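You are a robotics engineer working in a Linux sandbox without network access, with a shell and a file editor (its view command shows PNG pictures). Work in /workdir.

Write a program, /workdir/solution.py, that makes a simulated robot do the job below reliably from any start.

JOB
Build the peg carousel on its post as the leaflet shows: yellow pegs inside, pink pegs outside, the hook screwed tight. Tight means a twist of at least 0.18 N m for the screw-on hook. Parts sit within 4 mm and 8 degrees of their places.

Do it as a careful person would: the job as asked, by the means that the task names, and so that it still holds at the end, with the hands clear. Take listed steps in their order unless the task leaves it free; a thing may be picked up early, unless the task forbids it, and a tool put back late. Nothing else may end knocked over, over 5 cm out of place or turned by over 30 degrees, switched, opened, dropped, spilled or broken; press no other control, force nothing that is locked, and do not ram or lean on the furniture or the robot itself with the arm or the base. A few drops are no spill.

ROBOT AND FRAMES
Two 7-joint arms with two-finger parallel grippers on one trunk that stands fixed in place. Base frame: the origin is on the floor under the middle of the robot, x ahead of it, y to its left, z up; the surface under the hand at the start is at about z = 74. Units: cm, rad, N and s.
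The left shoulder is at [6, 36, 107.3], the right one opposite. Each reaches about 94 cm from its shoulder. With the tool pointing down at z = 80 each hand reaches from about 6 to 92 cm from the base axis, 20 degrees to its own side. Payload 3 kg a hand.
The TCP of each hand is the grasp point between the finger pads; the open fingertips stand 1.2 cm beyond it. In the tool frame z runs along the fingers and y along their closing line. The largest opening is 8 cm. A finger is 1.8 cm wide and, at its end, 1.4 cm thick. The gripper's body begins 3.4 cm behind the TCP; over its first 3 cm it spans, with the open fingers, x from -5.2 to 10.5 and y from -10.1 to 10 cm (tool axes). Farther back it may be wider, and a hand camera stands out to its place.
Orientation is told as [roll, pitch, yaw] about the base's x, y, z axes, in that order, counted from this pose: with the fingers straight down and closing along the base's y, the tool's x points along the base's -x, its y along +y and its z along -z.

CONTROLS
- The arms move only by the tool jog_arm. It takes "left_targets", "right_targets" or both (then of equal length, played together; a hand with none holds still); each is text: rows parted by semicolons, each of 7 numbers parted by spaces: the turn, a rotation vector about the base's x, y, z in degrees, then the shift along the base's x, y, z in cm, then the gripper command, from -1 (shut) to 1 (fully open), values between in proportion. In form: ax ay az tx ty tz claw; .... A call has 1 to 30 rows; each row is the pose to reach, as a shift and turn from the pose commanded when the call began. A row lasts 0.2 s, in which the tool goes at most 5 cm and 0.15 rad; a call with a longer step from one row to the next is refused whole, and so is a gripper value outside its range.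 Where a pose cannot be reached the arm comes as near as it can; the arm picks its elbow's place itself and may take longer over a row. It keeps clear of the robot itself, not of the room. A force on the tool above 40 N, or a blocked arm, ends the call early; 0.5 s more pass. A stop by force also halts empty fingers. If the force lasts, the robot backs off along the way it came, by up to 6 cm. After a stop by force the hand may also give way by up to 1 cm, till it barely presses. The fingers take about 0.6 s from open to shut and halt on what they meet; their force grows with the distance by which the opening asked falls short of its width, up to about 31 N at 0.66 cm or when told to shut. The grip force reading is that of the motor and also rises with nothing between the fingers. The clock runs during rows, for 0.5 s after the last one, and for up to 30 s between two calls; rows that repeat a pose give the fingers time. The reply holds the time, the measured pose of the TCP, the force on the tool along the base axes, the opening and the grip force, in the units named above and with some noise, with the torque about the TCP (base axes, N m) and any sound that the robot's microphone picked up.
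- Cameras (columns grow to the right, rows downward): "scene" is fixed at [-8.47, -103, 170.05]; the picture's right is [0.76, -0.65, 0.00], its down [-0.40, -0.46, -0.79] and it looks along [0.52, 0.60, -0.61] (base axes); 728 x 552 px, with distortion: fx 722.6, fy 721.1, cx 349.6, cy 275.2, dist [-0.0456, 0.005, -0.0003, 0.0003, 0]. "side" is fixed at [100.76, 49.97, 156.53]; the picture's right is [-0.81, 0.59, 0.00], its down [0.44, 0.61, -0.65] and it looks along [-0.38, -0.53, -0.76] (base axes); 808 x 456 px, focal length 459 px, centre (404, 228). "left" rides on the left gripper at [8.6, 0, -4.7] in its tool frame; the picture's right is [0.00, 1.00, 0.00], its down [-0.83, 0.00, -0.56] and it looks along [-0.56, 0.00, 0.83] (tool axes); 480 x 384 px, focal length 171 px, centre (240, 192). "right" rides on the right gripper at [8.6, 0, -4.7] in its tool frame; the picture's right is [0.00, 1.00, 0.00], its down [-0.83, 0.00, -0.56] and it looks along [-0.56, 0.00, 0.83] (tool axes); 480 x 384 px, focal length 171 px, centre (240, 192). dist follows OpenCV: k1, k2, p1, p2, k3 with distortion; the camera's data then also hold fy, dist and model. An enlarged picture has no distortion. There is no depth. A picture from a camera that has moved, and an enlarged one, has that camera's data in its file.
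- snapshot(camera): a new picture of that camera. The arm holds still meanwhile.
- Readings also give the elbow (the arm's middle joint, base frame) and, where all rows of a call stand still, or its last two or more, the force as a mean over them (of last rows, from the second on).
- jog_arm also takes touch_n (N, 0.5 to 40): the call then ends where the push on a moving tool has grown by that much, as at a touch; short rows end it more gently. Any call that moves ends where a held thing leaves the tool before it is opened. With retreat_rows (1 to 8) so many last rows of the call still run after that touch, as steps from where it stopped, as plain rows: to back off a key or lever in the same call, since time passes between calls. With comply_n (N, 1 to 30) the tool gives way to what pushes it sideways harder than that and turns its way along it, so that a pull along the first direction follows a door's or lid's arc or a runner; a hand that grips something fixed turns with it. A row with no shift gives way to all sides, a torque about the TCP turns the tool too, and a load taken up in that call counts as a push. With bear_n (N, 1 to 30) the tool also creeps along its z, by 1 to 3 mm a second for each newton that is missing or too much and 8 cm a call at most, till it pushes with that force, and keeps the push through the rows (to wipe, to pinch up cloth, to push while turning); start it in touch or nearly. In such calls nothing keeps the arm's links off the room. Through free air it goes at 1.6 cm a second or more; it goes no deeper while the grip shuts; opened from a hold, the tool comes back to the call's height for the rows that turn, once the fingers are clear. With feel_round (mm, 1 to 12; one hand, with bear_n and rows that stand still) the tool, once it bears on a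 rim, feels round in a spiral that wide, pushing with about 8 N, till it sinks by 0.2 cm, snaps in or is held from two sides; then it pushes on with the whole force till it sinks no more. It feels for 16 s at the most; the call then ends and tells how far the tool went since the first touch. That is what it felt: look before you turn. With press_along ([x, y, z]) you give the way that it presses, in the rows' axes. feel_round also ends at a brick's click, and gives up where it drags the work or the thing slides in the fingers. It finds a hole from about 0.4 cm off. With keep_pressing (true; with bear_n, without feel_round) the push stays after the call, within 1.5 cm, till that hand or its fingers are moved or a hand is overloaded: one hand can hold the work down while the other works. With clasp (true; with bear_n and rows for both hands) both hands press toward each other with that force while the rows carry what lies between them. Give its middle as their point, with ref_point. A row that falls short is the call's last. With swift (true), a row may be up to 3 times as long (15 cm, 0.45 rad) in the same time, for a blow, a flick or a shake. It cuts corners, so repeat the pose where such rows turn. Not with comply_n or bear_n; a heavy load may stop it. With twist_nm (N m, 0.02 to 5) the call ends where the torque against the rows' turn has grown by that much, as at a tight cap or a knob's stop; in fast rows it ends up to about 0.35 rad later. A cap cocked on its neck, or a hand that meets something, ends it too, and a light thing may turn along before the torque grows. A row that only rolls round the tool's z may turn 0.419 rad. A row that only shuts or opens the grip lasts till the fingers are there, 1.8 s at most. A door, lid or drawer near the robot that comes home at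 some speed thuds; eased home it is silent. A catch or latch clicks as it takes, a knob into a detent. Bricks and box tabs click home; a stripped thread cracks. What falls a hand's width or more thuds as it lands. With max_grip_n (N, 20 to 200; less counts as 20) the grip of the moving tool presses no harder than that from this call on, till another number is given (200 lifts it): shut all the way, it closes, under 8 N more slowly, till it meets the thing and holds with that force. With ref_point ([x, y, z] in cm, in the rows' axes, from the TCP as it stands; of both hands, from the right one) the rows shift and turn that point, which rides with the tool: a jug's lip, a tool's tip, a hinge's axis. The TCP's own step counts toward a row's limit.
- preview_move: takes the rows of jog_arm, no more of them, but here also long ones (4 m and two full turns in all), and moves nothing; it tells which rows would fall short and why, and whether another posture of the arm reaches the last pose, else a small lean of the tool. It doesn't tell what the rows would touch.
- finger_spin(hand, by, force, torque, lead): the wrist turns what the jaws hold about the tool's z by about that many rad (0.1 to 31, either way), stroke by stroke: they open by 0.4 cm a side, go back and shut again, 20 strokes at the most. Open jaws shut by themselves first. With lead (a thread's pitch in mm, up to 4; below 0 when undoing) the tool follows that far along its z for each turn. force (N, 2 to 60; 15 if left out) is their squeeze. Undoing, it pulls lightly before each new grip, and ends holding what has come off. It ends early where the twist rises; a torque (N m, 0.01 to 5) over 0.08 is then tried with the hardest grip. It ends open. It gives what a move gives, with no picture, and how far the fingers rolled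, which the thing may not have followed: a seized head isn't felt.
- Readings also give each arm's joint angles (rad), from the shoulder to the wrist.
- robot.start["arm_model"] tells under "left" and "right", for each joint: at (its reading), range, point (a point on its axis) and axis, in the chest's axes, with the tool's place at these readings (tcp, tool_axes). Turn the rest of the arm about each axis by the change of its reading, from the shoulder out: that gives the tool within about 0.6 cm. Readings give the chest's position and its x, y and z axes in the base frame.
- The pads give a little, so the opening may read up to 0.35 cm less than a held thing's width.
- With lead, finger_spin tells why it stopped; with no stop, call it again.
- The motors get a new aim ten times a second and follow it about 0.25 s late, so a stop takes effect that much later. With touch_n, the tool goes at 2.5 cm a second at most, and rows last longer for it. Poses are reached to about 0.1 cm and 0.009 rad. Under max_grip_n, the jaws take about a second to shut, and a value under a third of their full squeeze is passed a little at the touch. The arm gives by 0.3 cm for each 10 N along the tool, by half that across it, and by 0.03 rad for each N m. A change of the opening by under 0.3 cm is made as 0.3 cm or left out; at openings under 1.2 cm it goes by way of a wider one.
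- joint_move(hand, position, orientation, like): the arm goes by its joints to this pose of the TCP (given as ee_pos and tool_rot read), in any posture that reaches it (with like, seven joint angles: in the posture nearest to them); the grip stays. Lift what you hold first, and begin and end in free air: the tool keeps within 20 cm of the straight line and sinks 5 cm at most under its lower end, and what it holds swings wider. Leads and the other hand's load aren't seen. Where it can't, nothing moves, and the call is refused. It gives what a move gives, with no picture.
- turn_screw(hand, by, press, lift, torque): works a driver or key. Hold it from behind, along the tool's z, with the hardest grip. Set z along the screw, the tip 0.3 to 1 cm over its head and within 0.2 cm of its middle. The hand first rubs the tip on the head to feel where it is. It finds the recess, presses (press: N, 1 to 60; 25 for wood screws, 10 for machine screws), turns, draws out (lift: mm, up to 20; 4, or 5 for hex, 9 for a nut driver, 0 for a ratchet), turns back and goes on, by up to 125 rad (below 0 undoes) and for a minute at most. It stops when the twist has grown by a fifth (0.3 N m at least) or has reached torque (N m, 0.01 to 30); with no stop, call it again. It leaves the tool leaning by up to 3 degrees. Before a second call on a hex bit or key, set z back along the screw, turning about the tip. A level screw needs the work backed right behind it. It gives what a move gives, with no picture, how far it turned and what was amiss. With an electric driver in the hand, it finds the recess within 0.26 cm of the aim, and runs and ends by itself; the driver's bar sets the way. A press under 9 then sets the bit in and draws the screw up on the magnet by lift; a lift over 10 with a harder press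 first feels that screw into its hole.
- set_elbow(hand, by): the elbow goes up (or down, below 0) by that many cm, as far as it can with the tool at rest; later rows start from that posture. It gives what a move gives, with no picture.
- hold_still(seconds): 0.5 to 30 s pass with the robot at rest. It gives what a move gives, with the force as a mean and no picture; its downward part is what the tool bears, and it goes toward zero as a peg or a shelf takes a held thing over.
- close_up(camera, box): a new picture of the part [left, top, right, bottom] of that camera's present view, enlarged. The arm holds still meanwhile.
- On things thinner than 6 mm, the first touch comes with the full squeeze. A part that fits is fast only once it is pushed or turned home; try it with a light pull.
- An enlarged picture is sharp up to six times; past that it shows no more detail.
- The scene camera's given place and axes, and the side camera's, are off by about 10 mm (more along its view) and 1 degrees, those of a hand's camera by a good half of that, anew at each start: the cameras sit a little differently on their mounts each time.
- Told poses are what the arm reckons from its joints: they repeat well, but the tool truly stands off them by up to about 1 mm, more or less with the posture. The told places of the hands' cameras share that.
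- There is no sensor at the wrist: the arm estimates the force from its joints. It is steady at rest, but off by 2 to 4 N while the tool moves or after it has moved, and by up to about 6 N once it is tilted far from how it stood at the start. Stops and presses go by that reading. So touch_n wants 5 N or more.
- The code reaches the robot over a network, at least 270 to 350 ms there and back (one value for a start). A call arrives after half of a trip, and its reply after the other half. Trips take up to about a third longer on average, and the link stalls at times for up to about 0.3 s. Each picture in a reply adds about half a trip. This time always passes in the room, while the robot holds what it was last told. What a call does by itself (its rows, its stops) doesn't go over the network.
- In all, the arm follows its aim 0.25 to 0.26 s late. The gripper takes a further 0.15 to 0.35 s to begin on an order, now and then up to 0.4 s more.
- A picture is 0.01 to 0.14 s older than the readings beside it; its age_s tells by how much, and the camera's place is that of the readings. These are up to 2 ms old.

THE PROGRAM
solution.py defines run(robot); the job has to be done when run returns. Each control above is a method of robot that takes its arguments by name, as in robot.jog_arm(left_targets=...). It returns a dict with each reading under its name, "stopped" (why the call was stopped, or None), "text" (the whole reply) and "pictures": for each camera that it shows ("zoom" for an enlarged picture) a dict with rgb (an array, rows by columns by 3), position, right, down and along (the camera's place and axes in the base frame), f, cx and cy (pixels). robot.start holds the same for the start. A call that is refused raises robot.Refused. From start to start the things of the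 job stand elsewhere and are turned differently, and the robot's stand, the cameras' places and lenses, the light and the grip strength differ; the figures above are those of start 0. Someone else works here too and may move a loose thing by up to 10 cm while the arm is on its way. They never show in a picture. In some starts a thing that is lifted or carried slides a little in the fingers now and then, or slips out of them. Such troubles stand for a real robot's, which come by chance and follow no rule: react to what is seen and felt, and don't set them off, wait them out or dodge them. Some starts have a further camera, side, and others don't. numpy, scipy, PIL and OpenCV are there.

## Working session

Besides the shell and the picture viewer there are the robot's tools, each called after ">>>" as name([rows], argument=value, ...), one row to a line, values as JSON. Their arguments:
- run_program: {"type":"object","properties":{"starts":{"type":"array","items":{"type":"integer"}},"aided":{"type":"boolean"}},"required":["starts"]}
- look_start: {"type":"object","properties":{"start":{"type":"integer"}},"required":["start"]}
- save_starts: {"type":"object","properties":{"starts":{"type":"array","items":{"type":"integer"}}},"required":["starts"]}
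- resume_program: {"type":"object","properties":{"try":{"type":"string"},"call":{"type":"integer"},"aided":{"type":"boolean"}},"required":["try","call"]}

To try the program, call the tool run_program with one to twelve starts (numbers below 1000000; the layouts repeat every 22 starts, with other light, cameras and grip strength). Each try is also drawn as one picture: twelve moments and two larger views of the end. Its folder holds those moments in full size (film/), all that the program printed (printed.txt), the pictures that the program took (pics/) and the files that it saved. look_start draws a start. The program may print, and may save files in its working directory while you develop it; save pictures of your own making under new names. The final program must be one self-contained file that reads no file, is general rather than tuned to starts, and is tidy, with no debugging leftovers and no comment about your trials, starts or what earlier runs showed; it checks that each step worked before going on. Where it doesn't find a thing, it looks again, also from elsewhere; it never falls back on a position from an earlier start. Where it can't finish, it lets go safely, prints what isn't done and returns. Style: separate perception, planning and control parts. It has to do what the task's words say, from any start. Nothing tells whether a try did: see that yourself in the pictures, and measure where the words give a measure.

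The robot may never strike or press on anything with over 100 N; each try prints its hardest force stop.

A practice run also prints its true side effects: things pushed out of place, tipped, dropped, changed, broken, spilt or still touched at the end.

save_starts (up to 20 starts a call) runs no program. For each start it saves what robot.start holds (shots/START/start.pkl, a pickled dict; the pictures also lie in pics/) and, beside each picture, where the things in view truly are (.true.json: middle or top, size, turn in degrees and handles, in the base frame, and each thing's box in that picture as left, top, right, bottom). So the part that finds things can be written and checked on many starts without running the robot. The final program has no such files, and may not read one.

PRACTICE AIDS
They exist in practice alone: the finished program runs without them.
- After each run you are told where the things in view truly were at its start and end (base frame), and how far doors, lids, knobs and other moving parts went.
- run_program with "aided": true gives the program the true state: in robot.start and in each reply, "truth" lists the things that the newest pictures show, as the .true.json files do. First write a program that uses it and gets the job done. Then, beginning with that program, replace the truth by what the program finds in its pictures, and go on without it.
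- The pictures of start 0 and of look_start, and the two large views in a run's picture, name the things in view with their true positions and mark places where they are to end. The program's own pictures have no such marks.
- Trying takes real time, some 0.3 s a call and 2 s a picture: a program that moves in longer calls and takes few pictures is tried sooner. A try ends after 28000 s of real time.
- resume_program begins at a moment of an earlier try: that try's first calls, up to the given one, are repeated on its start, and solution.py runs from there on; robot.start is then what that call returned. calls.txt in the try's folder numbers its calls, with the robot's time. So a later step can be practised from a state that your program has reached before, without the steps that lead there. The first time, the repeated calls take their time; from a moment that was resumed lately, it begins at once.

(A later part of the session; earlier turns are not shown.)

```bash
cd /workdir; cat src/i_skills.py
```

```text
class Worker:
    """The robot's skills. Each checks its own outcome, and raises Trouble with the hand in free air if that is bad."""

    def __init__(self, robot):
        self.rig, self.scene = Rig(robot), Scene()
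        self.hold, self.last_seen, self.mishaps, self.searched = None, None, [], []

    def planner(self):
        return Planner(self.rig, self.scene, self.mishaps)

    def mishap(self, hand, tool, words):
        """A Trouble to raise; later plans shun the tool pose at which it came about."""
        self.mishaps.append((hand, tool))
        return Trouble(words)

    def holds(self, hand):
        return self.hold is not None and self.hold.hand == hand

    # Moving

    def travel(self, hand, target, opening=None):
        """Through free air to a pose; an empty hand's jaws go to the opening on the way."""
        rig, opening = self.rig, None if self.holds(hand) else opening
        route = self.planner().route(hand, target, max(opening or 0, rig.opening(hand)), self.hold)
        if route is None:
            self.draw_back(hand)
            raise self.mishap(hand, target, f"the {hand} hand has no free way")
        if opening:
            rig.claws[hand] = rig.claw_for(opening)
        arrived = rig.follow(hand, *route)
        self.feel_hold()
        if not arrived:
            raise self.mishap(hand, target, f"the {hand} hand didn't get to its goal ({rig.stopped or 'out of reach'})")
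        if opening and abs(rig.opening(hand) - opening) > 0.3:
            rig.set_opening(hand, opening)

    def draw_back(self, hand):
        """Feels its way a little up and toward the shoulder, if the hand is down among the things."""
        tool = self.rig.tool(hand)
        homeward = unit(self.rig.chains[hand].points[0] - tool[:3, 3])
        if tool[2, 3] < TABLE + 28:
            self.rig.glide(hand, shifted(tool, 4 * unit(Z - tool[:3, 2] + 0.5 * homeward)), touch_n=8)

    def park(self, hand):
        if gap(self.rig.tool(hand), PARKED[hand])[0] > 2:
            self.travel(hand, PARKED[hand])

    def go_to_work(self, hand, target, opening=None):
        self.park(OTHER[hand])
        self.travel(hand, target, opening)

    # Looking

    def view_past(self, hand, *zoom):
        """A picture in which a held part only stands in the way."""
        view = self.rig.view(hand, *zoom)
        view.blockers += [self.hold.part.moved(self.carried().at)] if self.hold else []
        return view

    def survey(self):
        """Finds the table and the fixtures from high up, and then the parts and the cameras' true places from nearer."""
        rig, scene = self.rig, self.scene
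        views = [rig.as_view(hand, rig.robot.start["pictures"][hand]) for hand in HANDS]
        for stations in STATIONS:
            for hand in sorted(HANDS, key=lambda hand: -abs(rig.tool(OTHER[hand])[1, 3] - stations[hand][1, 3])):
                self.travel(hand, stations[hand])
            views += [rig.view(hand) for hand in HANDS]
            for view in views[-2:]:
                view.camera.grey = table_grey(view)
            scene.table = Table(views)
            scene.discover(views, scene.FIXTURES, 1)
            if not scene.missing(scene.FIXTURES):
                break
        else:
            raise Trouble("the post, the rack and the leaflet can't all be found")
        post = scene.the("post")
        places, weights = scene.whereabouts(post.middle, 36)
        unseen = weights
        for hand in HANDS:
            earlier, unseen = [], np.maximum(unseen, 0.3 * weights)
            for _ in range(3):
                views.append(self.look_out([hand], places, unseen, earlier)[1])
                unseen = unseen * (1 - 0.75 * made_out(views[-1], places, scene.things))
        views.append(self.close_look(post, POST_SHOULDER + SPIGOT_LENGTH))
        scene.calibrate(views, list(rig.cameras.values()))
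        scene.discover(views)
        self.searched = views
        for view in views:
            view.forget_workings()

    def look_out(self, hands, places, weights, earlier, zoom=()):
        """Takes one of the hands to where it sees much of the weighted places, and gives it with its picture."""
        lookout = self.planner().lookout(hands, places, weights, earlier, self.hold)
        if lookout is None:
            raise Trouble("there is no place to look from")
        hand, tool = lookout
        self.go_to_work(hand, tool, MAX_OPENING)
        earlier.append(tool)
        return hand, self.view_past(hand, *zoom)

    def close_look(self, thing, height, radius=7.5, earlier=None):
        """An enlarged picture of a thing from above."""
        ring = thing.at[:3, 3] + Z * height + polygon(8) @ np.eye(2, 3) * 0.6 * radius
        return self.look_out(HANDS, ring, np.ones(8), [] if earlier is None else earlier, (thing.middle, radius))[1]

    def search(self):
        """Looks for what is missing, first where it was last seen and then ever farther round."""
        scene, views, earlier = self.scene, self.searched, []
        middle = scene.the("post").middle if self.last_seen is None else self.last_seen
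        unseen = 1.0
        for spread in (12, 14, 18, 24, 30, 40, 50, 60, 70, 80) if not views else (80,) * 8:
            places, weights = scene.whereabouts(middle, spread)
            weights = weights * unseen * (0.001 + scene.suspicion(views, places) ** 2)
            views.append(self.look_out(HANDS, places, weights, earlier)[1])
            del earlier[:-1]
            scene.review(views[-1])
            scene.discover(views[-4:])
            scene.discover_aloft(views[-2:])
            if not scene.missing():
                break
            unseen = unseen * (1 - 0.8 * made_out(views[-1], places, scene.things))
        views.clear()

    def look_at(self, hand, part):
        """Sees exactly where a loose part lies, from the hand above it."""
        view = self.view_past(hand, part.middle, part.shape.radius + 3.5)
        if not self.scene.refit(part, [view], 1.0, 0.25, PROPPED):
            self.forget(part)
            self.scene.review(self.view_past(hand))
            raise Trouble(f"the {part.kind} isn't where it was")
        self.scene.review(view)

    def forget(self, part):
        self.last_seen, self.searched = part.middle, []
        self.scene.things.remove(part)

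    # Holding

    def carried(self):
        """The held part, at the pose that the tool gives it."""
        hold = self.hold
        hold.part.at = self.rig.tool(hold.hand) @ inverse(hold.grip)
        return hold.part

    def feel_hold(self):
        """Gives the held part up for lost if the jaws have shut on nothing."""
        hold = self.hold
        if hold and self.rig.stopped:
            self.rig.call("hold_still", seconds=1)
        if hold and self.rig.opening(hold.hand) < 0.4:
            self.forget(self.carried())
            self.hold = None
            self.rig.set_opening(hold.hand, min(hold.site.width + LET_GO, MAX_OPENING))
            raise Trouble(f"the {hold.part.kind} isn't in the {hold.hand} hand")

    def see_hold(self, views=None):
        """Sees how the part sits in the fingers, and tells whether that is much as it was thought to."""
        self.feel_hold()
        hold, part, tool = self.hold, self.carried(), self.rig.tool(self.hold.hand)
        before = part.at
        if not self.scene.see_in_hand(part, tool, views or [self.rig.view(hold.hand, part.middle, part.shape.radius + 2)]):
            hold.unsure = True
            raise Trouble(f"the {part.kind} can't be made out in the {hold.hand} hand")
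        hold.grip = inverse(part.at) @ tool
        far, angle = gap(spun(part.at, before) if hold.site.closing is None or part.shape is PEG else part.at, before)
        return far < 0.5 and angle < 0.15

    def let_go(self, way):
        """Opens the hand a little and draws it back."""
        hold, rig = self.hold, self.rig
        self.carried().state, self.hold = "loose", None
        rig.set_opening(hold.hand, min(rig.opening(hold.hand) + LET_GO, MAX_OPENING))
        rig.glide(hold.hand, shifted(rig.tool(hold.hand), 0.4 * way), touch_n=12)
        if not rig.stopped:
            rig.glide(hold.hand, shifted(rig.tool(hold.hand), 0.6 * way))

    def pick(self, pick):
        rig, hand, part = self.rig, pick.hold.hand, pick.hold.part
        self.go_to_work(hand, pick.hover, pick.opening)
        for _ in range(3):
            self.look_at(hand, part)
            planned, pick = pick, self.planner().repick(pick)
            if pick is None:
                raise self.mishap(hand, planned.tool, f"the {part.kind} can't be gripped as planned")
            if gap(pick.hover, rig.tool(hand))[0] < 0.8 and abs(pick.opening - planned.opening) < 0.1:
                break
            self.travel(hand, pick.hover, pick.opening)
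        rig.glide(hand, pick.hover, shifted(pick.tool, unit(pick.way) * 3.5))
        if not rig.glide(hand, pick.tool, touch_n=9) and gap(rig.tool(hand), pick.tool)[0] > 0.25:
            rig.glide(hand, pick.hover)
            self.scene.review(rig.view(hand))
            raise self.mishap(hand, pick.tool, f"the fingers met something on the way to the {part.kind}")
        if abs(rig.shut(hand) - pick.hold.site.width + 0.1) > 0.6:
            rig.set_opening(hand, pick.opening)
            rig.glide(hand, pick.hover)
            self.scene.review(rig.view(hand))
            raise self.mishap(hand, pick.tool, f"the fingers missed the {part.kind}")
        self.hold, part.state = pick.hold, "held"
        part.lay_at.append(part.middle)
        rig.glide(hand, pick.hover)
        self.see_hold()

    def push(self, push):
        """With the held peg or the shut fingers, once a closer look bears the plan out."""
        rig, hand, part = self.rig, push.hand, push.part
        before, marks = part.at, apply(part.at, part.shape.core)
        self.look_at(self.look_out([hand], marks, np.ones(len(marks)), [])[0], part)
        far, angle = gap(spun(part.at, before) if part.shape.rolls else part.at, before)
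        if far > 0.3 or angle > 0.1:
            return
        self.go_to_work(hand, shifted(push.tool, push.way))
        if self.hold and not self.see_hold():
            return
        if not self.hold:
            rig.shut(hand)
        rig.glide(hand, shifted(push.tool, unit(push.way) * 3.5))
        if rig.glide(hand, push.tool, touch_n=7):
            rig.glide(hand, shifted(push.tool, push.stroke), step=0.5, touch_n=8)
        moved = rig.tool(hand)[:3, 3] - push.tool[:3, 3]
        rig.glide(hand, shifted(rig.tool(hand), -0.15 * unit(push.stroke) + push.way))
        self.mishaps.append((hand, push.tool))
        part.at = shifted(part.at, moved * (0.6, 0.6, 0))
        self.forget(part)

    def put_down(self, lay):
        rig, hand, part = self.rig, self.hold.hand, self.hold.part
        self.go_to_work(hand, lay.hover)
        if not self.hold.unsure and not self.see_hold():
            return
        rig.glide(hand, shifted(lay.tool, Z * 3.5))
        self.feel_hold()
        rig.glide(hand, lay.tool, touch_n=7)
        self.feel_hold()
        self.let_go(lay.way)
        self.look_at(hand, part)

    def lower_and_let_go(self):
        """Takes the held part straight down till it meets something, and leaves it there."""
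        hand, height = self.hold.hand, self.carried().skin()[:, 2].min() - TABLE
        self.rig.glide(hand, shifted(self.rig.tool(hand), -Z * height), touch_n=6)
        self.let_go(Z * 12)

    def hand_over(self, other, at):
        rig, hold, part = self.rig, self.hold, self.hold.part
        back, opening = pose(-Z * STAND_OFF), min(other.site.width + LET_GO, MAX_OPENING)
        self.go_to_work(hold.hand, at @ hold.grip)
        self.travel(other.hand, at @ other.grip @ back, opening)
        if not self.see_hold([rig.view(hand, self.carried().middle, part.shape.radius + 2) for hand in HANDS]):
            return
        target = (spun(part.at, at) if other.site.closing is None else part.at) @ other.grip
        rig.glide(other.hand, target @ back, target @ pose(-Z * 2.5))
        there = rig.glide(other.hand, target, touch_n=8)
        if not there or abs(rig.shut(other.hand) - other.site.width + 0.1) > 0.4:
            rig.set_opening(other.hand, opening)
            rig.glide(other.hand, target @ back)
            self.feel_hold()
            raise self.mishap(other.hand, target, f"the {other.hand} hand didn't get hold of the {part.kind}")
        self.let_go(-STAND_OFF * rig.tool(hold.hand)[:3, 2])
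        self.hold, part.state = Hold(other.hand, part, other.site, inverse(part.at) @ rig.tool(other.hand)), "held"
        rig.glide(other.hand, rig.tool(other.hand) @ back)
        self.see_hold()

    # Mounting

    def aim(self, seat):
        """Hovers the part over its place by pictures that show both. Gives the tool's last pose, unless the part has slid."""
        rig, hold, part = self.rig, self.hold, self.hold.part
        lift, tool = Z * (FITTINGS[part.kind].entry + HOVER), seat.tool
        for _ in range(4):
            goal = seat.carrier.at @ seat.place
            view = rig.view(hold.hand, (self.carried().middle + goal[:3, 3] - Z * 2) / 2, part.shape.radius + 4.5)
            if not self.see_hold([view]):
                return None
            if sighting(seat.carrier, view, [part, *self.scene.present()])[0] > 0.3:
                self.scene.refit(seat.carrier, [view], 0.55, 0.08, CARRYING, [part])
            goal = seat.carrier.at @ seat.place
            tool = (spun(goal, part.at) if part.shape.rolls else goal) @ hold.grip
            far, angle = gap(shifted(tool, lift), rig.tool(hold.hand))
            rig.glide(hold.hand, shifted(tool, lift))
            if far < 0.3 and angle < 0.04:
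                break
        return tool

    def mount(self, seat):
        rig, hand, part = self.rig, self.hold.hand, self.hold.part
        fitting = FITTINGS[part.kind]
        hover = shifted(seat.tool, Z * (fitting.entry + HOVER))
        self.go_to_work(hand, shifted(hover, Z * 0.7))
        tool = self.aim(seat)
        if tool is None:
            return
        rig.glide(hand, shifted(tool, -Z * 0.2), touch_n=fitting.push)
        self.feel_hold()
        if rig.tool(hand)[2, 3] - tool[2, 3] > 0.35:
            rig.call("jog_arm", **rig.targets(hand, rig.rows(hand, [rig.tool(hand)] * 2)),
                     bear_n=fitting.push, feel_round=4, press_along=[0, 0, -1])
            self.feel_hold()
        if rig.tool(hand)[2, 3] - tool[2, 3] > 0.35:
            rig.glide(hand, shifted(rig.tool(hand), Z * (hover[2, 3] - rig.tool(hand)[2, 3])))
            raise self.mishap(hand, seat.tool, f"the {part.kind} doesn't go on")
        if part.shape is HOOK:
            self.stroke(hand, STROKE, bear_n=4)
        self.let_go(Z * 5)
        self.check_mounted(part, seat.carrier.at @ seat.place, rig.view(hand, part.middle, part.shape.radius + 2))

    def check_mounted(self, part, goal, view):
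        """By this picture, or else by one from elsewhere. A part that isn't home is looked for anew."""
        if not self.scene.sits_home(part, goal, [view]):
            other = self.close_look(part, 0, part.shape.radius + 2, [view.blockers[0].at])
            if not self.scene.sits_home(part, goal, [other]):
                self.forget(part)
                raise Trouble(f"the {part.kind} isn't seen in its place")
        part.state = "mounted"

    def arm_views(self):
        """Goes round the carousel, and gives each of its arms with an enlarged picture of it."""
        unseen, earlier = self.scene.of("arm", "mounted"), []
        while unseen and len(earlier) < 7:
            holes = [apply(arm.at, [(x, 0, ARM_SOCKET_TOP) for x in ARM_HOLES.values()]) for arm in unseen]
            hand, whole = self.look_out(HANDS, np.vstack(holes), np.ones(2 * len(holes)), earlier)
            for arm, places in list(zip(unseen, holes)):
                if made_out(whole, places, self.scene.things).min() > 0.5 - 0.06 * len(earlier):
                    unseen.remove(arm)
                    yield arm, self.rig.view(hand, arm.middle, 8)
        if unseen:
            raise Trouble("not all arms of the carousel can be seen")

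    def inspect(self):
        """Sees how the arms stand now that the hook holds them, and that the pegs so far hang in them."""
        scene, doubtful = self.scene, []
        hub = scene.the("hub")
        for arm, view in self.arm_views():
            level = pose((*arm.at[:2, 3], hub.at[2, 3] + HUB_DECK), frame(hub.at[:3, 2], arm.at[:3, 0]))
            trial = arm.moved(level)
            if not scene.refit(trial, [view], 0.55, 0.08, CARRYING, without=arm):
                doubtful.append((arm, level, view))
            arm.at = trial.at
            for kind in ("yellow peg", "pink peg"):
                goal = arm.at @ FITTINGS[kind].places[0]
                doubtful += [(peg, goal, view) for peg in scene.of(kind, "mounted")
                             if gap(peg.at, goal)[0] < 2.5 and not scene.sits_home(peg, goal, [view])]
        for part, goal, view in doubtful:
            self.check_mounted(part, goal, view)

    # Screwing

    def round_post(self, hand, angle, swing, lead=0.0):
        """Poses that turn the tool clockwise about the hub's axis, and sink it by `lead` for each whole turn."""
        axis, tool = self.scene.the("hub").at[:3, 3], self.rig.tool(hand)
        angles = np.linspace(0, angle, 2 + int(abs(angle) / swing))[1:]
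        return [shifted(twisted(tool, np.r_[0, 0, 0, -Z * a], axis), -Z * lead * a / (2 * np.pi)) for a in angles]

    def stroke(self, hand, angle, swing=0.13, **options):
        rows = self.rig.rows(hand, self.round_post(hand, angle, swing, HOOK_PITCH))
        self.rig.jog(hand, rows, **options)

    def see_hook(self, hand):
        hook = self.scene.the("hook")
        if not self.scene.refit(hook, [self.rig.view(hand, hook.middle, 6)], 0.3, 0.3, SETTLING):
            self.forget(hook)
            raise Trouble("the hook isn't seen in its place")

    def reach_for_hook(self):
        """Puts the open fingers round the top of the mounted hook. Gives the hand."""
        rig, hook = self.rig, self.scene.the("hook")
        options = self.planner().screwing_grips(hook)
        if not options:
            raise Trouble("no hand can turn the hook")
        hand, tool = options[0]
        self.go_to_work(hand, shifted(tool, Z * 5), SCREW_OPENING)
        self.see_hook(hand)
        tools = [at for _, at in self.planner().screwing_grips(hook, [hand]) if gap(at, tool)[1] < 1]
        tool = tools[0] if tools else tool
        rig.glide(hand, shifted(tool, Z * 5))
        if not rig.glide(hand, tool, touch_n=8):
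            rig.glide(hand, shifted(tool, Z * 5))
            raise self.mishap(hand, tool, "the fingers met the hook")
        return hand

    def leave_hook(self, hand):
        self.rig.set_opening(hand, SCREW_OPENING)
        self.rig.glide(hand, shifted(self.rig.tool(hand), Z * 6))
        self.see_hook(hand)

    def grip_ring(self, hand):
        if not 0.4 < self.rig.shut(hand) < 1.5:
            self.leave_hook(hand)
            raise Trouble("the fingers missed the hook's ring")

    def twist_held(self, hand):
        """How much the twist on the wrist drops as the fingers open; the reading's drift is the same both times."""
        held = self.rig.twist(hand)
        self.rig.set_opening(hand, 2.5)
        return held - self.rig.twist(hand)

    def turn_hook(self, hand, twists):
        """One stroke, in small steps where the twist is up. Notes the twists felt, and tells whether the hook is tight."""
        rig, hook = self.rig, self.scene.the("hook")
        left = min(STROKE, rig.chains[hand].high[6] - 0.35 - rig.joints(hand)[6])
        while left > 0.03:
            self.grip_ring(hand)
            before = rig.tool(hand)
            self.stroke(hand, min(0.05 if twists[-1] > 0.1 else STROKE / 2, left), 0.06, twist_nm=0.22)
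            left -= max(-rotvec(rig.tool(hand)[:3, :3] @ before[:3, :3].T)[2], 0.01)
            hook.at = rig.tool(hand) @ inverse(before) @ hook.at
            twists.append(self.twist_held(hand))
            if twists[-1] > TIGHT and twists[-2] > 0.6 * TIGHT:
                return True
        return False

    def screw_hook(self):
        """Turns the hook half a turn at a time till it is well tight, and sees that it has come down on the arms."""
        rig, hand, twists = self.rig, self.reach_for_hook(), [0.0]
        for _ in range(12):
            tight = self.turn_hook(hand, twists)
            if tight:
                break
            rig.set_opening(hand, SCREW_OPENING)
            if not rig.glide(hand, *self.round_post(hand, -STROKE, 0.5)):
                break
        self.leave_hook(hand)
        if not tight or self.scene.the("hook").at[2, 3] - self.scene.the("hub").at[2, 3] > HUB_SHOULDER + 0.35:
            raise Trouble("the hook isn't screwed down")

    def turn_carousel(self, angle):
        """By the hook, clockwise, within the play that the hub has on the post."""
        hand = self.reach_for_hook()
        self.grip_ring(hand)
        self.stroke(hand, angle, 0.02)
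        for part in (thing for thing in self.scene.things if thing.state == "mounted"):
            part.at = twisted(part.at, np.r_[0, 0, 0, -Z * angle], self.scene.the("hub").at[:3, 3])
        self.leave_hook(hand)

    def true_up(self):
        """Checks the carousel, and sets it in the middle of its play on the post."""
        self.inspect()
        for _ in range(2):
            twist = self.scene.twist_on_post()
            if abs(twist) < 0.017:
                break
            self.turn_carousel(np.clip(twist, -0.06, 0.06))
            self.inspect()
```

```bash
cd /workdir; cat src/h_control.py src/f_room.py; cat dev/trace.py dev/plansim.py
```

```text
# ======================================================================================================================
# Control: the calls to the robot
# ======================================================================================================================

class Trouble(Exception):
    """A step went wrong; it may be tried again."""


class Rig:
    """The robot's controls, in terms of poses."""
    SHUT = -1.0

    def __init__(self, robot):
        self.robot = robot
        self.reading = robot.start
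        chest = pose(self.reading["chest position"], np.transpose(self.reading["chest axes"]))
        self.chains = {hand: Chain(self.reading["arm_model"][hand], chest) for hand in HANDS}
        self.cameras = {hand: Camera() for hand in HANDS}
        self.claws = {hand: self.claw_for(self.opening(hand)) for hand in HANDS}

    @staticmethod
    def claw_for(opening):
        return float(np.clip(2 * opening / MAX_OPENING - 1, -1, 1))

    def tool(self, hand):
        axes = Rotation.from_euler("xyz", self.reading[f"{hand}_tool_rot"]).as_matrix() @ FINGERS_DOWN
        return pose(self.reading[f"{hand}_ee_pos"], axes)

    def joints(self, hand):
        return np.array(self.reading[f"{hand}_joint angles"])

    def opening(self, hand):
        return self.reading[f"{hand}_opening"]

    def force(self, hand):
        return np.array(self.reading[f"{hand}_wrist_force"])

    def twist(self, hand):
        """The torque against a clockwise turn, taken at rest."""
        self.call("hold_still", seconds=0.5)
        return self.reading[f"{hand}_ft_torque"][2]

    def gripper(self, hand, with_camera=True):
        return Thing("gripper", gripper_shape(self.opening(hand), with_camera), self.tool(hand))

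    @property
    def stopped(self):
        return self.reading["stopped"]

    def call(self, name, **given):
        try:
            self.reading = getattr(self.robot, name)(**given)
        except self.robot.Refused as refusal:
            raise Trouble(f"{name} was refused: {refusal}") from None

    def rows(self, hand, path):
        start, turns = self.tool(hand), [np.zeros(3)]
        for at in path:
            short = rotvec(at[:3, :3] @ start[:3, :3].T)
            turns.append(min(short, short - 2 * np.pi * unit(short), key=lambda way: np.linalg.norm(way - turns[-1])))
        return [(*np.degrees(way), *(at[:3, 3] - start[:3, 3]), self.claws[hand]) for way, at in zip(turns[1:], path)]

    @staticmethod
    def targets(hand, rows):
        return {f"{hand}_targets": "; ".join(" ".join(f"{value:.3f}" for value in row) for row in rows)}

    def jog(self, hand, rows, **options):
        self.call("jog_arm", **self.targets(hand, rows), **options)

    def reached(self, hand, target):
        far, angle = gap(self.tool(hand), target)
        return not self.stopped and far < 0.5 and angle < 0.04

    def can_glide(self, hand, path):
        """Whether the arm can follow these poses from its present posture."""
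        some = path[np.unique(np.linspace(0, len(path) - 1, 20).astype(int))]
        return "short" not in self.robot.preview_move(**self.targets(hand, self.rows(hand, some)))["text"]

    def glide(self, hand, *targets, step=3.5, swing=0.13, **options):
        """Straight on through these tool poses. Tells whether the tool got to the last one."""
        path = evenly(steps_through([self.tool(hand), *targets], step / 4, swing / 4), self.tool(hand), step, swing)
        for first in range(0, len(path), 30):
            self.jog(hand, self.rows(hand, path[first:first + 30]), **options)
            if self.stopped:
                break
        return self.reached(hand, targets[-1])

    def swing(self, hand, target, posture):
        """By the joints to a tool pose. Tells whether the tool got there."""
        angles = Rotation.from_matrix(target[:3, :3] @ FINGERS_DOWN).as_euler("xyz")
        try:
            self.call("joint_move", hand=hand, position=target[:3, 3].tolist(), orientation=angles.tolist(),
                      like=posture.tolist())
        except Trouble:
            return False
        return self.reached(hand, target)

    def follow(self, hand, path, postures):
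        """Along a route, by the joints where the arm can't glide along it. Tells whether the tool got to its end."""
        if self.can_glide(hand, path):
            return self.glide(hand, *path)
        return all(self.swing(hand, path[k], postures[k]) for k in milestones(postures))

    def set_opening(self, hand, opening):
        self.claws[hand] = self.claw_for(opening)
        self.jog(hand, [(0, 0, 0, 0, 0, 0, self.claws[hand])] * 2)

    def shut(self, hand):
        """Grips with full force and gives the opening that is left."""
        self.set_opening(hand, 0)
        return self.opening(hand)

    def view(self, hand, point=None, radius=None):
        """A picture from the hand's camera: the whole view, or the ball of that radius round a point enlarged."""
        if point is None:
            picture = self.robot.snapshot(camera=hand)["pictures"][hand]
        else:
            picture = self.robot.close_up(camera=hand, box=self.zoom_box(hand, point, radius))["pictures"]["zoom"]
        return self.as_view(hand, picture)

    def as_view(self, hand, picture):
        return View(picture, self.cameras[hand], [self.gripper(hand, False), self.gripper(OTHER[hand])])

    def zoom_box(self, hand, point, radius):
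        lens = self.robot.start["pictures"][hand]
        size = np.array(lens["rgb"].shape[1::-1])
        local = apply(inverse(self.tool(hand) @ CAMERA_MOUNT @ self.cameras[hand].correction), point)
        depth = max(local[2], 1.0)
        middle = local[:2] / depth * lens["f"] + (lens["cx"], lens["cy"])
        half = size / 2 * np.clip(2 * radius * lens["f"] * np.linalg.norm(local) / depth ** 2 / size[1], 1 / 6, 1)
        middle = np.clip(middle, half, size - half)
        return [int(round(value)) for value in (*(middle - half), *(middle + half))]


# ======================================================================================================================
# Planning, part 2: the free room, routes through it, and places to look from
# ======================================================================================================================

PARKED = {"left": downward((20, 66, 112), 0.6), "right": downward((20, -66, 112), -0.6)}
STATIONS = [{"left": downward((55, 20, 112), 0, 0.25), "right": downward((55, -34, 112), 0, 0.25)},
            {"left": downward((50, 24, 114), -0.8, 0.3), "right": downward((50, -30, 114), 0.8, 0.3)},
            {"left": downward((64, 12, 113), 0.5, 0.3), "right": downward((64, -40, 113), -0.5, 0.3)}]
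BALL_SKIN = lathe([(np.sin(a), np.cos(a)) for a in np.linspace(-1.4, 1.4, 8)], 12).rings.reshape(-1, 3)


class Room:
    """What a hand has to keep clear of: the table, the wall behind it, some things, and the balls of the other arm."""

    def __init__(self, things, wall, balls):
        middles, radii = balls
        self.things, self.wall = things, wall
        self.arm = (middles[0, :, None] + (radii[:, None, None] + 2) * BALL_SKIN).reshape(-1, 3)

    @cached_property
    def fine(self):
        return np.vstack([self.arm, *(thing.skin() for thing in self.things)])

    @cached_property
    def rough(self):
        return np.vstack([self.arm, *(apply(thing.at, thing.shape.rough_skin) for thing in self.things)])

    @cached_property
    def tree(self):
        return cKDTree(self.rough)

    @cached_property
    def fine_tree(self):
        return cKDTree(self.fine)

    def walls(self, tools, corners):
        """How near these corners, riding with each tool pose, come to the table or the wall."""
        ahead = (tools[:, 0, :3] @ corners.T).max(1) + tools[:, 0, 3]
        return np.minimum(lowest(tools, corners) - TABLE, self.wall - ahead)

    def for_body(self, tools, fine=True):
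        return np.minimum(body_clearance(tools, self.fine if fine else self.rough), self.walls(tools, GRIPPER_BODY.corners))

    def for_load(self, tools, load, fine=False):
        """The clearance of points that ride with the tool."""
        points = np.einsum("nij,mj->nmi", tools[:, :3, :3], load) + tools[:, None, :3, 3]
        free = (self.fine_tree if fine else self.tree).query(points, distance_upper_bound=1 if fine else 5)[0]
        return np.minimum(free.min(1), self.walls(tools, load))

    def for_arm(self, chain, postures):
        middles, radii = chain.balls(postures)
        free = np.minimum(self.tree.query(middles, distance_upper_bound=20)[0], self.wall - middles[..., 0])
        return (np.minimum(free, middles[..., 2] - TABLE) - radii).min(1)

    def for_travel(self, tools, opening, load):
        parts = [self.for_body(tools, False), finger_clearance(tools, opening, self.rough),
                 tools[:, 2, 3] - fingertip_depth(tools, opening) - TABLE]
        return np.minimum.reduce(parts + ([] if load is None else [self.for_load(tools, load)]))


class Router:
    """Finds ways through a room for one hand, with its jaws at some opening and with the points of its load."""

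    def __init__(self, chain, room, opening, load):
        self.chain, self.room, self.opening, self.load = chain, room, opening, load

    def clearance(self, tools):
        return self.room.for_travel(np.array(tools), self.opening, self.load)

    def route(self, start, posture, target):
        """Poses and postures that lead to the target: straight over the top, or else drawing back at either end."""
        final, cost = self.chain.best_postures(target, posture)
        if np.isinf(cost[0]):
            return None
        ends = [self.retreats(start, posture), self.retreats(target, final[0])]
        pairs = sorted(itertools.product(*ends), key=lambda pair: len(pair[0][0]) + len(pair[1][0]))
        for (out, out_postures), (back, back_postures) in pairs[:12]:
            over = self.over_the_top(out[-1], out_postures[-1], back[-1], back_postures[-1])
            if over:
                return (np.concatenate([out[1:], over[0], back[-2::-1]]),
                        np.concatenate([out_postures[1:], over[1], back_postures[-2::-1]]))
        return None

    def retreats(self, tool, posture):
        """Straight ways from a pose on which the room gets no tighter, the first of no length."""
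        homeward = unit((self.chain.points[0] - tool[:3, 3]) * (1, 1, 0))
        outward = Y * np.sign(self.chain.points[0, 1])
        found = [(tool[None], posture[None])]
        for shift in (-9 * tool[:3, 2], 14 * outward, 14 * homeward + 5 * Z, 22 * unit(outward - tool[:3, 2])):
            path = np.concatenate([[tool], steps_through([tool, shifted(tool, shift)], 2, 1)])
            postures, reached = self.chain.solve(path, [posture] * len(path))
            free = self.clearance(path), self.room.for_arm(self.chain, postures)
            if reached.all() and all(each.min() > min(each[0] - 0.2, 2) for each in free):
                found.append((path, postures))
        return found

    def over_the_top(self, start, posture, target, final):
        """The lowest free way that goes up, across with the wrist turning evenly, and down."""
        chain, room = self.chain, self.room
        count = 2 + int(max(gap(start, target)[0] / 3, np.abs(final - posture).max() / 0.12))
        shares = np.linspace(0, 1, count)[:, None]
        between = posture + shares * (final - posture)
        arc = chain.forward(between)[2]
        arc[0], arc[-1] = start, target
        line = start[:3, 3] + shares * (target[:3, 3] - start[:3, 3])
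        at_ends = np.minimum(self.clearance([start, target]) - 0.25, 0.5)
        arm_at_ends = min(room.for_arm(chain, np.array([posture, final])).min() - 0.5, 2.5)
        for floor, places in itertools.product(np.arange(line[:, 2].min(), 126, 3.5), (line, arc[:, :3, 3])):
            across = arc.copy()
            across[:, :2, 3], across[:, 2, 3] = places[:, :2], np.maximum(line[:, 2], floor)
            up, down = steps_through([start, across[0]], 2, 1), steps_through([across[-1], target], 2, 1)
            wanted = np.concatenate([up, across[1:], down])
            postures, reached = chain.solve(wanted, np.vstack([[posture] * len(up), between[1:], [final] * len(down)]))
            path = np.where(reached[:, None, None], wanted, chain.forward(postures)[2])
            away = [np.linalg.norm(path[:, :2, 3] - end[:2, 3], axis=1)
                    + 10 * np.linalg.norm(rotation_errors(path[:, :3, :3], end[None, :3, :3]), axis=1)
                    for end in (start, target)]
            needed = np.minimum(2.2, (at_ends[:, None] + 0.3 * np.array(away)).min(0))
            if (np.abs(np.diff(postures, axis=0)).max() < 0.7 and room.for_arm(chain, postures).min() > arm_at_ends
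                    and (self.clearance(path) > needed).all()):
                return path, postures
        return None


def milestones(postures):
    """Indices of some of the postures, near enough each other for the joints to go straight from one to the next."""
    travelled = np.r_[0, np.abs(np.diff(postures, axis=0)).max(1).cumsum()] // 0.5
    return [*np.flatnonzero(np.diff(travelled)), len(postures) - 1]


def clear_sight(eye, places, things):
    """Whether each place can be seen from the eye, past those of the things that stand tall."""
    clear = np.ones(len(places), bool)
    for thing in things:
        if thing.middle[2] > TABLE + 2.5:
            back = inverse(thing.at)
            clear &= ~thing.shape.hides(apply(back, eye), apply(back, places), -0.2, 0.97)
    return clear


def in_free_view(local):
    """Whether points, given in a hand camera's frame, lie in that part of its picture which the gripper leaves free."""
    x, y, z = np.moveaxis(local, -1, 0)
    return (np.abs(x) < 1.3 * z) & (y > -1.05 * z) & (y < 0.36 * z)


def detail(eye, places):
    """From 0 to 1, how well a hand camera makes out small things at these places."""
    offsets = eye - places
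    return np.minimum(30 * offsets[:, 2] / (offsets ** 2).sum(1), 1) ** 2


def made_out(view, places, things):
    """From 0 to 1, how well a picture has shown each place."""
    return detail(view.eye, places) * clear_sight(view.eye, places, things) * in_free_view(apply(inverse(view.at), places))


def lookouts(table, things, places, weights):
    """Tool poses over the table, and how much of the weighted places the hand's camera would make out from each."""
    turns = np.array([downward((0, 0, 0), yaw, 0.35) for yaw in all_round(8)])
    cameras = turns @ CAMERA_MOUNT
    tools, gains = [], []
    for eye in (table.places(9, 0) + Z * (TABLE + np.array([24, 35]))[:, None, None]).reshape(-1, 3):
        worth = weights * detail(eye, places)
        if worth.sum() > 0.03 * weights.sum():
            gains += list(in_free_view((places - eye) @ cameras[:, :3, :3]) @ (worth * clear_sight(eye, places, things)))
            tools += [shifted(tool, eye - camera[:3, 3]) for tool, camera in zip(turns, cameras)]
    return np.array(tools), np.array(gains)
# dev wrapper: logs the skills' calls, and dumps the state before each move
import functools,traceback,copy
np.set_printoptions(precision=2,suppress=True,linewidth=200); LOG=[]; T0=time.time()
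def log(*a):
    line=' '.join(str(x) for x in a); LOG.append(line); open('log.txt','a').write(line+'\n')
CALLS=[0]
class Counted:
    def __init__(s,r): s._r=r; s.start=r.start; s.Refused=r.Refused
    def __getattr__(s,n):
        f=getattr(s._r,n)
        def g(**k):
            CALLS[0]+=1; r=f(**k)
            if r.get('stopped'): log('      #%d stop'%CALLS[0],n,r['stopped'][:130],*[(np.round(r[h+'_ee_pos'],1).tolist(),np.round(r[h+'_wrist_force']).tolist()) for h in HANDS if h+'_targets' in k])
            if n=='preview_move' and 'short' in r['text']: log('      preview',r['text'][:260])
            for key in r:
                if 'sound' in key or 'hear' in key: log('      sound',r[key])
            return r
        return g
def brief(x):
    if isinstance(x,Pick): return '%s %s site%s %s tilt%.0f open%.1f cost%.2f'%(x.hold.hand,x.hold.part.kind,x.hold.site.point,x.tool[:3,3],np.degrees(angle_between(x.tool[:3,2],-Z)),x.opening,x.cost)
    if isinstance(x,Push): return '%s %s %s from %s by %s tilt%.0f cost%.2f'%(x.hand,x.part.kind,x.part.middle,x.tool[:3,3],x.stroke,np.degrees(angle_between(x.tool[:3,2],-Z)),x.cost)
    if isinstance(x,Seat): return 'on %s %s tilt%.0f cost%.2f'%(x.carrier.kind,x.tool[:3,3],np.degrees(angle_between(x.tool[:3,2],-Z)),x.cost)
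    if isinstance(x,Hold): return 'to %s %s'%(x.hand,x.grip[:3,3])
    if isinstance(x,np.ndarray) and x.shape==(4,4): return str(x[:3,3])
    return str(x)[:40]
def traced(cls,name):
    f=getattr(cls,name)
    def g(self,*a,**k):
        log('#%d t%.0f r%.0f'%(CALLS[0],self.rig.reading['t'],time.time()-T0),name,*[brief(x) for x in a])
        try: return f(self,*a,**k)
        except Trouble as e: log('   !!',e); raise
    setattr(cls,name,g)
for _n in ('survey','search','pick','push','put_down','hand_over','mount','screw_hook','inspect','turn_carousel'): traced(Worker,_n)
_locate=locate; DETAIL=[False]
def locate(thing,views,*a,**k):
    b=thing.at; r=_locate(thing,views,*a,**k)
    if sys._getframe(1).f_code.co_name in('refit','see_in_hand'): log('      #%d %s %s agree %.2f moved %s tilt %.1f turn %.1f'%(CALLS[0],sys._getframe(1).f_code.co_name,thing.kind,r,thing.at[:3,3]-b[:3,3],np.degrees(angle_between(thing.at[:3,2],b[:3,2])),np.degrees(gap(thing.at,b)[1])))
    return r
_tw=Worker.twist_held
def _twist(self,h):
    o=self.rig.opening(h); r=_tw(self,h); log('      twist %.2f yaw %.0f z %.2f open %.2f'%(r,np.degrees(self.rig.reading[h+'_tool_rot'][2]),self.rig.tool(h)[2,3],o)); return r
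Worker.twist_held=_twist
_top=Scene.twist_on_post
def _top2(self):
    r=_top(self); hub=self.the("post").at@FITTINGS["hub"].places[0]
    log('      twist_on_post %.1f'%np.degrees(r),[round(float(np.degrees(np.angle(complex(*apply(inverse(hub)@a.at,X*10.8)[:2])**6))/6),1) for a in self.of('arm')]); return r
Scene.twist_on_post=_top2
_shut=Rig.shut
def _shut2(self,h):
    r=_shut(self,h)
    if sys._getframe(1).f_code.co_name!='grip_ring': log('      shut %.2f force %.1f'%(r,self.reading[h+'_finger_force']),self.force(h))
    return r
Rig.shut=_shut2
def freeze(job):
    w=job.worker; S=w.scene
    return dict(call=CALLS[0],things=[(t.kind,t.at.copy(),t.state) for t in S.things],table=S.table and (S.table.low,S.table.high),cams={h:(c.correction,c.grey) for h,c in w.rig.cameras.items()},claws=dict(w.rig.claws),
      hold=w.hold and (w.hold.hand,S.things.index(w.hold.part),SITES[w.hold.part.shape].index(w.hold.site),w.hold.grip.copy(),w.hold.unsure),flags={k:getattr(job,k) for k in('surveyed','tight','trued','checked','purpose')},last=w.last_seen,
      reading={k:v for k,v in w.rig.reading.items() if k!='pictures'})
def thaw(job,d):
    w=job.worker; S=w.scene
    S.things=[Thing(k,kinds()[k].shape,at.copy(),kinds()[k].colour,state=st) for k,at,st in d['things']]
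    S.table=Table.__new__(Table); S.table.low,S.table.high=d['table']
    for h,(c,g) in d['cams'].items(): w.rig.cameras[h].correction,w.rig.cameras[h].grey=c,g
    w.rig.claws=dict(d['claws']); w.last_seen=d['last']; job.__dict__.update(d['flags'])
    if d['hold']: h,i,s,g,u=d['hold']; p=S.things[i]; w.hold=Hold(h,p,SITES[p.shape][s],g,u)
STATES=[]
_nm=Job.next_move
class Halt(Exception): pass
STOP=[lambda job:False]
def _next(self):
    STATES.append(freeze(self)); pickle.dump(STATES,open('states.pkl','wb'))
    if STOP[0](self): raise Halt
    return _nm(self)
Job.next_move=_next
def states(run): return pickle.load(open(_g.glob('/workdir/runs/%s*/states.pkl'%run)[0],'rb'))
def dev_run(robot,resume=None):
    if resume: robot.start['pictures']=Fake(0).start['pictures']
    job=Job(Counted(robot))
    if resume: d=[s for s in states(resume[0]) if s['call']==resume[1]][-1]; thaw(job,d); CALLS[0]=d['call']
    try: job.do(); job.wind_up()
    except Halt: pass
    except Exception: print(traceback.format_exc()[-900:])
    STATES.append(freeze(job)); pickle.dump(STATES,open('states.pkl','wb'))
    print('undone',job.undone()[:2],'real %.0f s'%(time.time()-T0))
    return job
import os; os.environ["OMP_NUM_THREADS"]=os.environ["OPENBLAS_NUM_THREADS"]="1"
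# offline dry run of the planning: things teleport, no pictures
exec(open('/workdir/dev/x.py').read()); exec(open('/workdir/dev/trace.py').read())
os.chdir('/tmp')
VERB='-v' in sys.argv
def log(*a):
    LOG.append(' '.join(str(x) for x in a))
    if VERB: print(*a,flush=True)
Job.next_move=_nm; sighting=lambda *a:(0,0)
class SimRig(Rig):
    def put(s,h,T,q=None):
        ch=s.chains[h]; q,ok=ch.solve(T,s.joints(h) if q is None else q,12,.1)
        s.reading[h+'_ee_pos']=T[:3,3]; s.reading[h+'_tool_rot']=Rotation.from_matrix(T[:3,:3]@FINGERS_DOWN).as_euler('xyz'); s.reading[h+'_joint angles']=q[0]; return ok[0]
    def follow(s,h,path,qs):
        s.put(h,path[-1],qs[-1]); s.reading['t']+=1+.15*len(path)
        if s.claws[h]>-1: s.reading[h+'_opening']=(s.claws[h]+1)*4
        return True
    def glide(s,h,*ts,**k):
        ok=True
        for t in steps_through([s.tool(h),*ts],4,.2):
            ok=s.put(h,t); s.reading['t']+=.2
        s.reading['t']+=1
        if not ok: log('   glide out of reach',h,ts[-1][:3,3])
        if s.claws[h]>-1: s.reading[h+'_opening']=(s.claws[h]+1)*4
        return True
    def set_opening(s,h,o): s.claws[h]=s.claw_for(o); s.reading[h+'_opening']=o
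    def shut(s,h): s.claws[h]=-1; s.reading[h+'_opening']=s.width-.1; return s.width-.1
    def view(s,*a): return None
    def jog(s,*a,**k): pass
    def call(s,*a,**k): pass
def limited(job):
    f=job.next_move
    def g():
        pickle.dump(freeze(job),open('/tmp/end_%d.pkl'%job.n,'wb')); open('/tmp/plan_%d.txt'%job.n,'w').write('\n'.join(LOG))
        if job.scene.of('hub','mounted') and sum(' put_down ' in l for l in LOG[-12:])>=6: raise Trouble('loop')
        f()
    return g
def dry(n):
    LOG.clear(); job=Job(Fake(n)); job.n=n; d=pickle.load(open(f'/tmp/end_{n}.pkl' if '-c' in sys.argv else f'/workdir/data/state_{n}.pkl','rb')); thaw(job,d); w=job.worker; w.rig.__class__=SimRig; w.rig.reading=dict(d['reading']); w.rig.reading['stopped']=None
    w.look_at=lambda *a:None; w.scene.see_in_hand=lambda *a:True; w.scene.refit=lambda *a:True; w.scene.review=lambda *a:None; w.search=lambda:None; w.stroke=lambda *a,**k:None
    op,oh=w.pick,w.hand_over
    def pick(p): w.rig.width=p.hold.site.width; op(p)
    def ho(o,at): w.rig.width=o.site.width; oh(o,at)
    def screw(): h=w.reach_for_hook(); w.rig.glide(h,shifted(w.rig.tool(h),Z*6)); w.scene.the('hook').at[2,3]-=.8
    def cm(part,goal,view): part.state='mounted'; part.at=spun(goal,part.at) if part.shape.rolls else goal
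    def push(p): log('#0 push',brief(p)); w.go_to_work(p.hand,shifted(p.tool,p.way)); w.rig.glide(p.hand,p.tool,shifted(p.tool,p.stroke),shifted(p.tool,p.stroke+p.way)); p.part.at=shifted(p.part.at,p.stroke-unit(p.stroke))
    w.true_up=lambda:None; w.push=push; w.pick,w.hand_over,w.screw_hook,w.check_mounted=pick,ho,screw,cm
    job.MOST_TROUBLES=3; job.MOST_MOVES=45; job.next_move=limited(job); t0=time.time()
    import io,contextlib; o=io.StringIO()
    with contextlib.redirect_stdout(sys.stdout if VERB else o): job.do(); job.wind_up()
    c=lambda k:sum(' %s '%k in l for l in LOG)
    print(n,'undone',job.undone()[:3],'picks',c('pick'),'downs',c('put_down'),'overs',c('hand_over'),'pushes',c('push'),'unreach',c('glide'),'real %.0f'%(time.time()-t0),sorted(set(o.getvalue().replace('Trying again: ','').split('\n'))-{''}),flush=True)
    open('/tmp/plan_%d.txt'%n,'w').write('\n'.join(LOG)); pickle.dump(freeze(job),open('/tmp/end_%d.pkl'%n,'wb'))
    return job
def ended(n):
    job=Job(Fake(n)); d=pickle.load(open('/tmp/end_%d.pkl'%n,'rb')); thaw(job,d); job.worker.rig.reading=d['reading']; return job
if __name__=='__main__':
    for n in [int(a) for a in sys.argv[1:] if a.isdigit()]: job=dry(n)
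```

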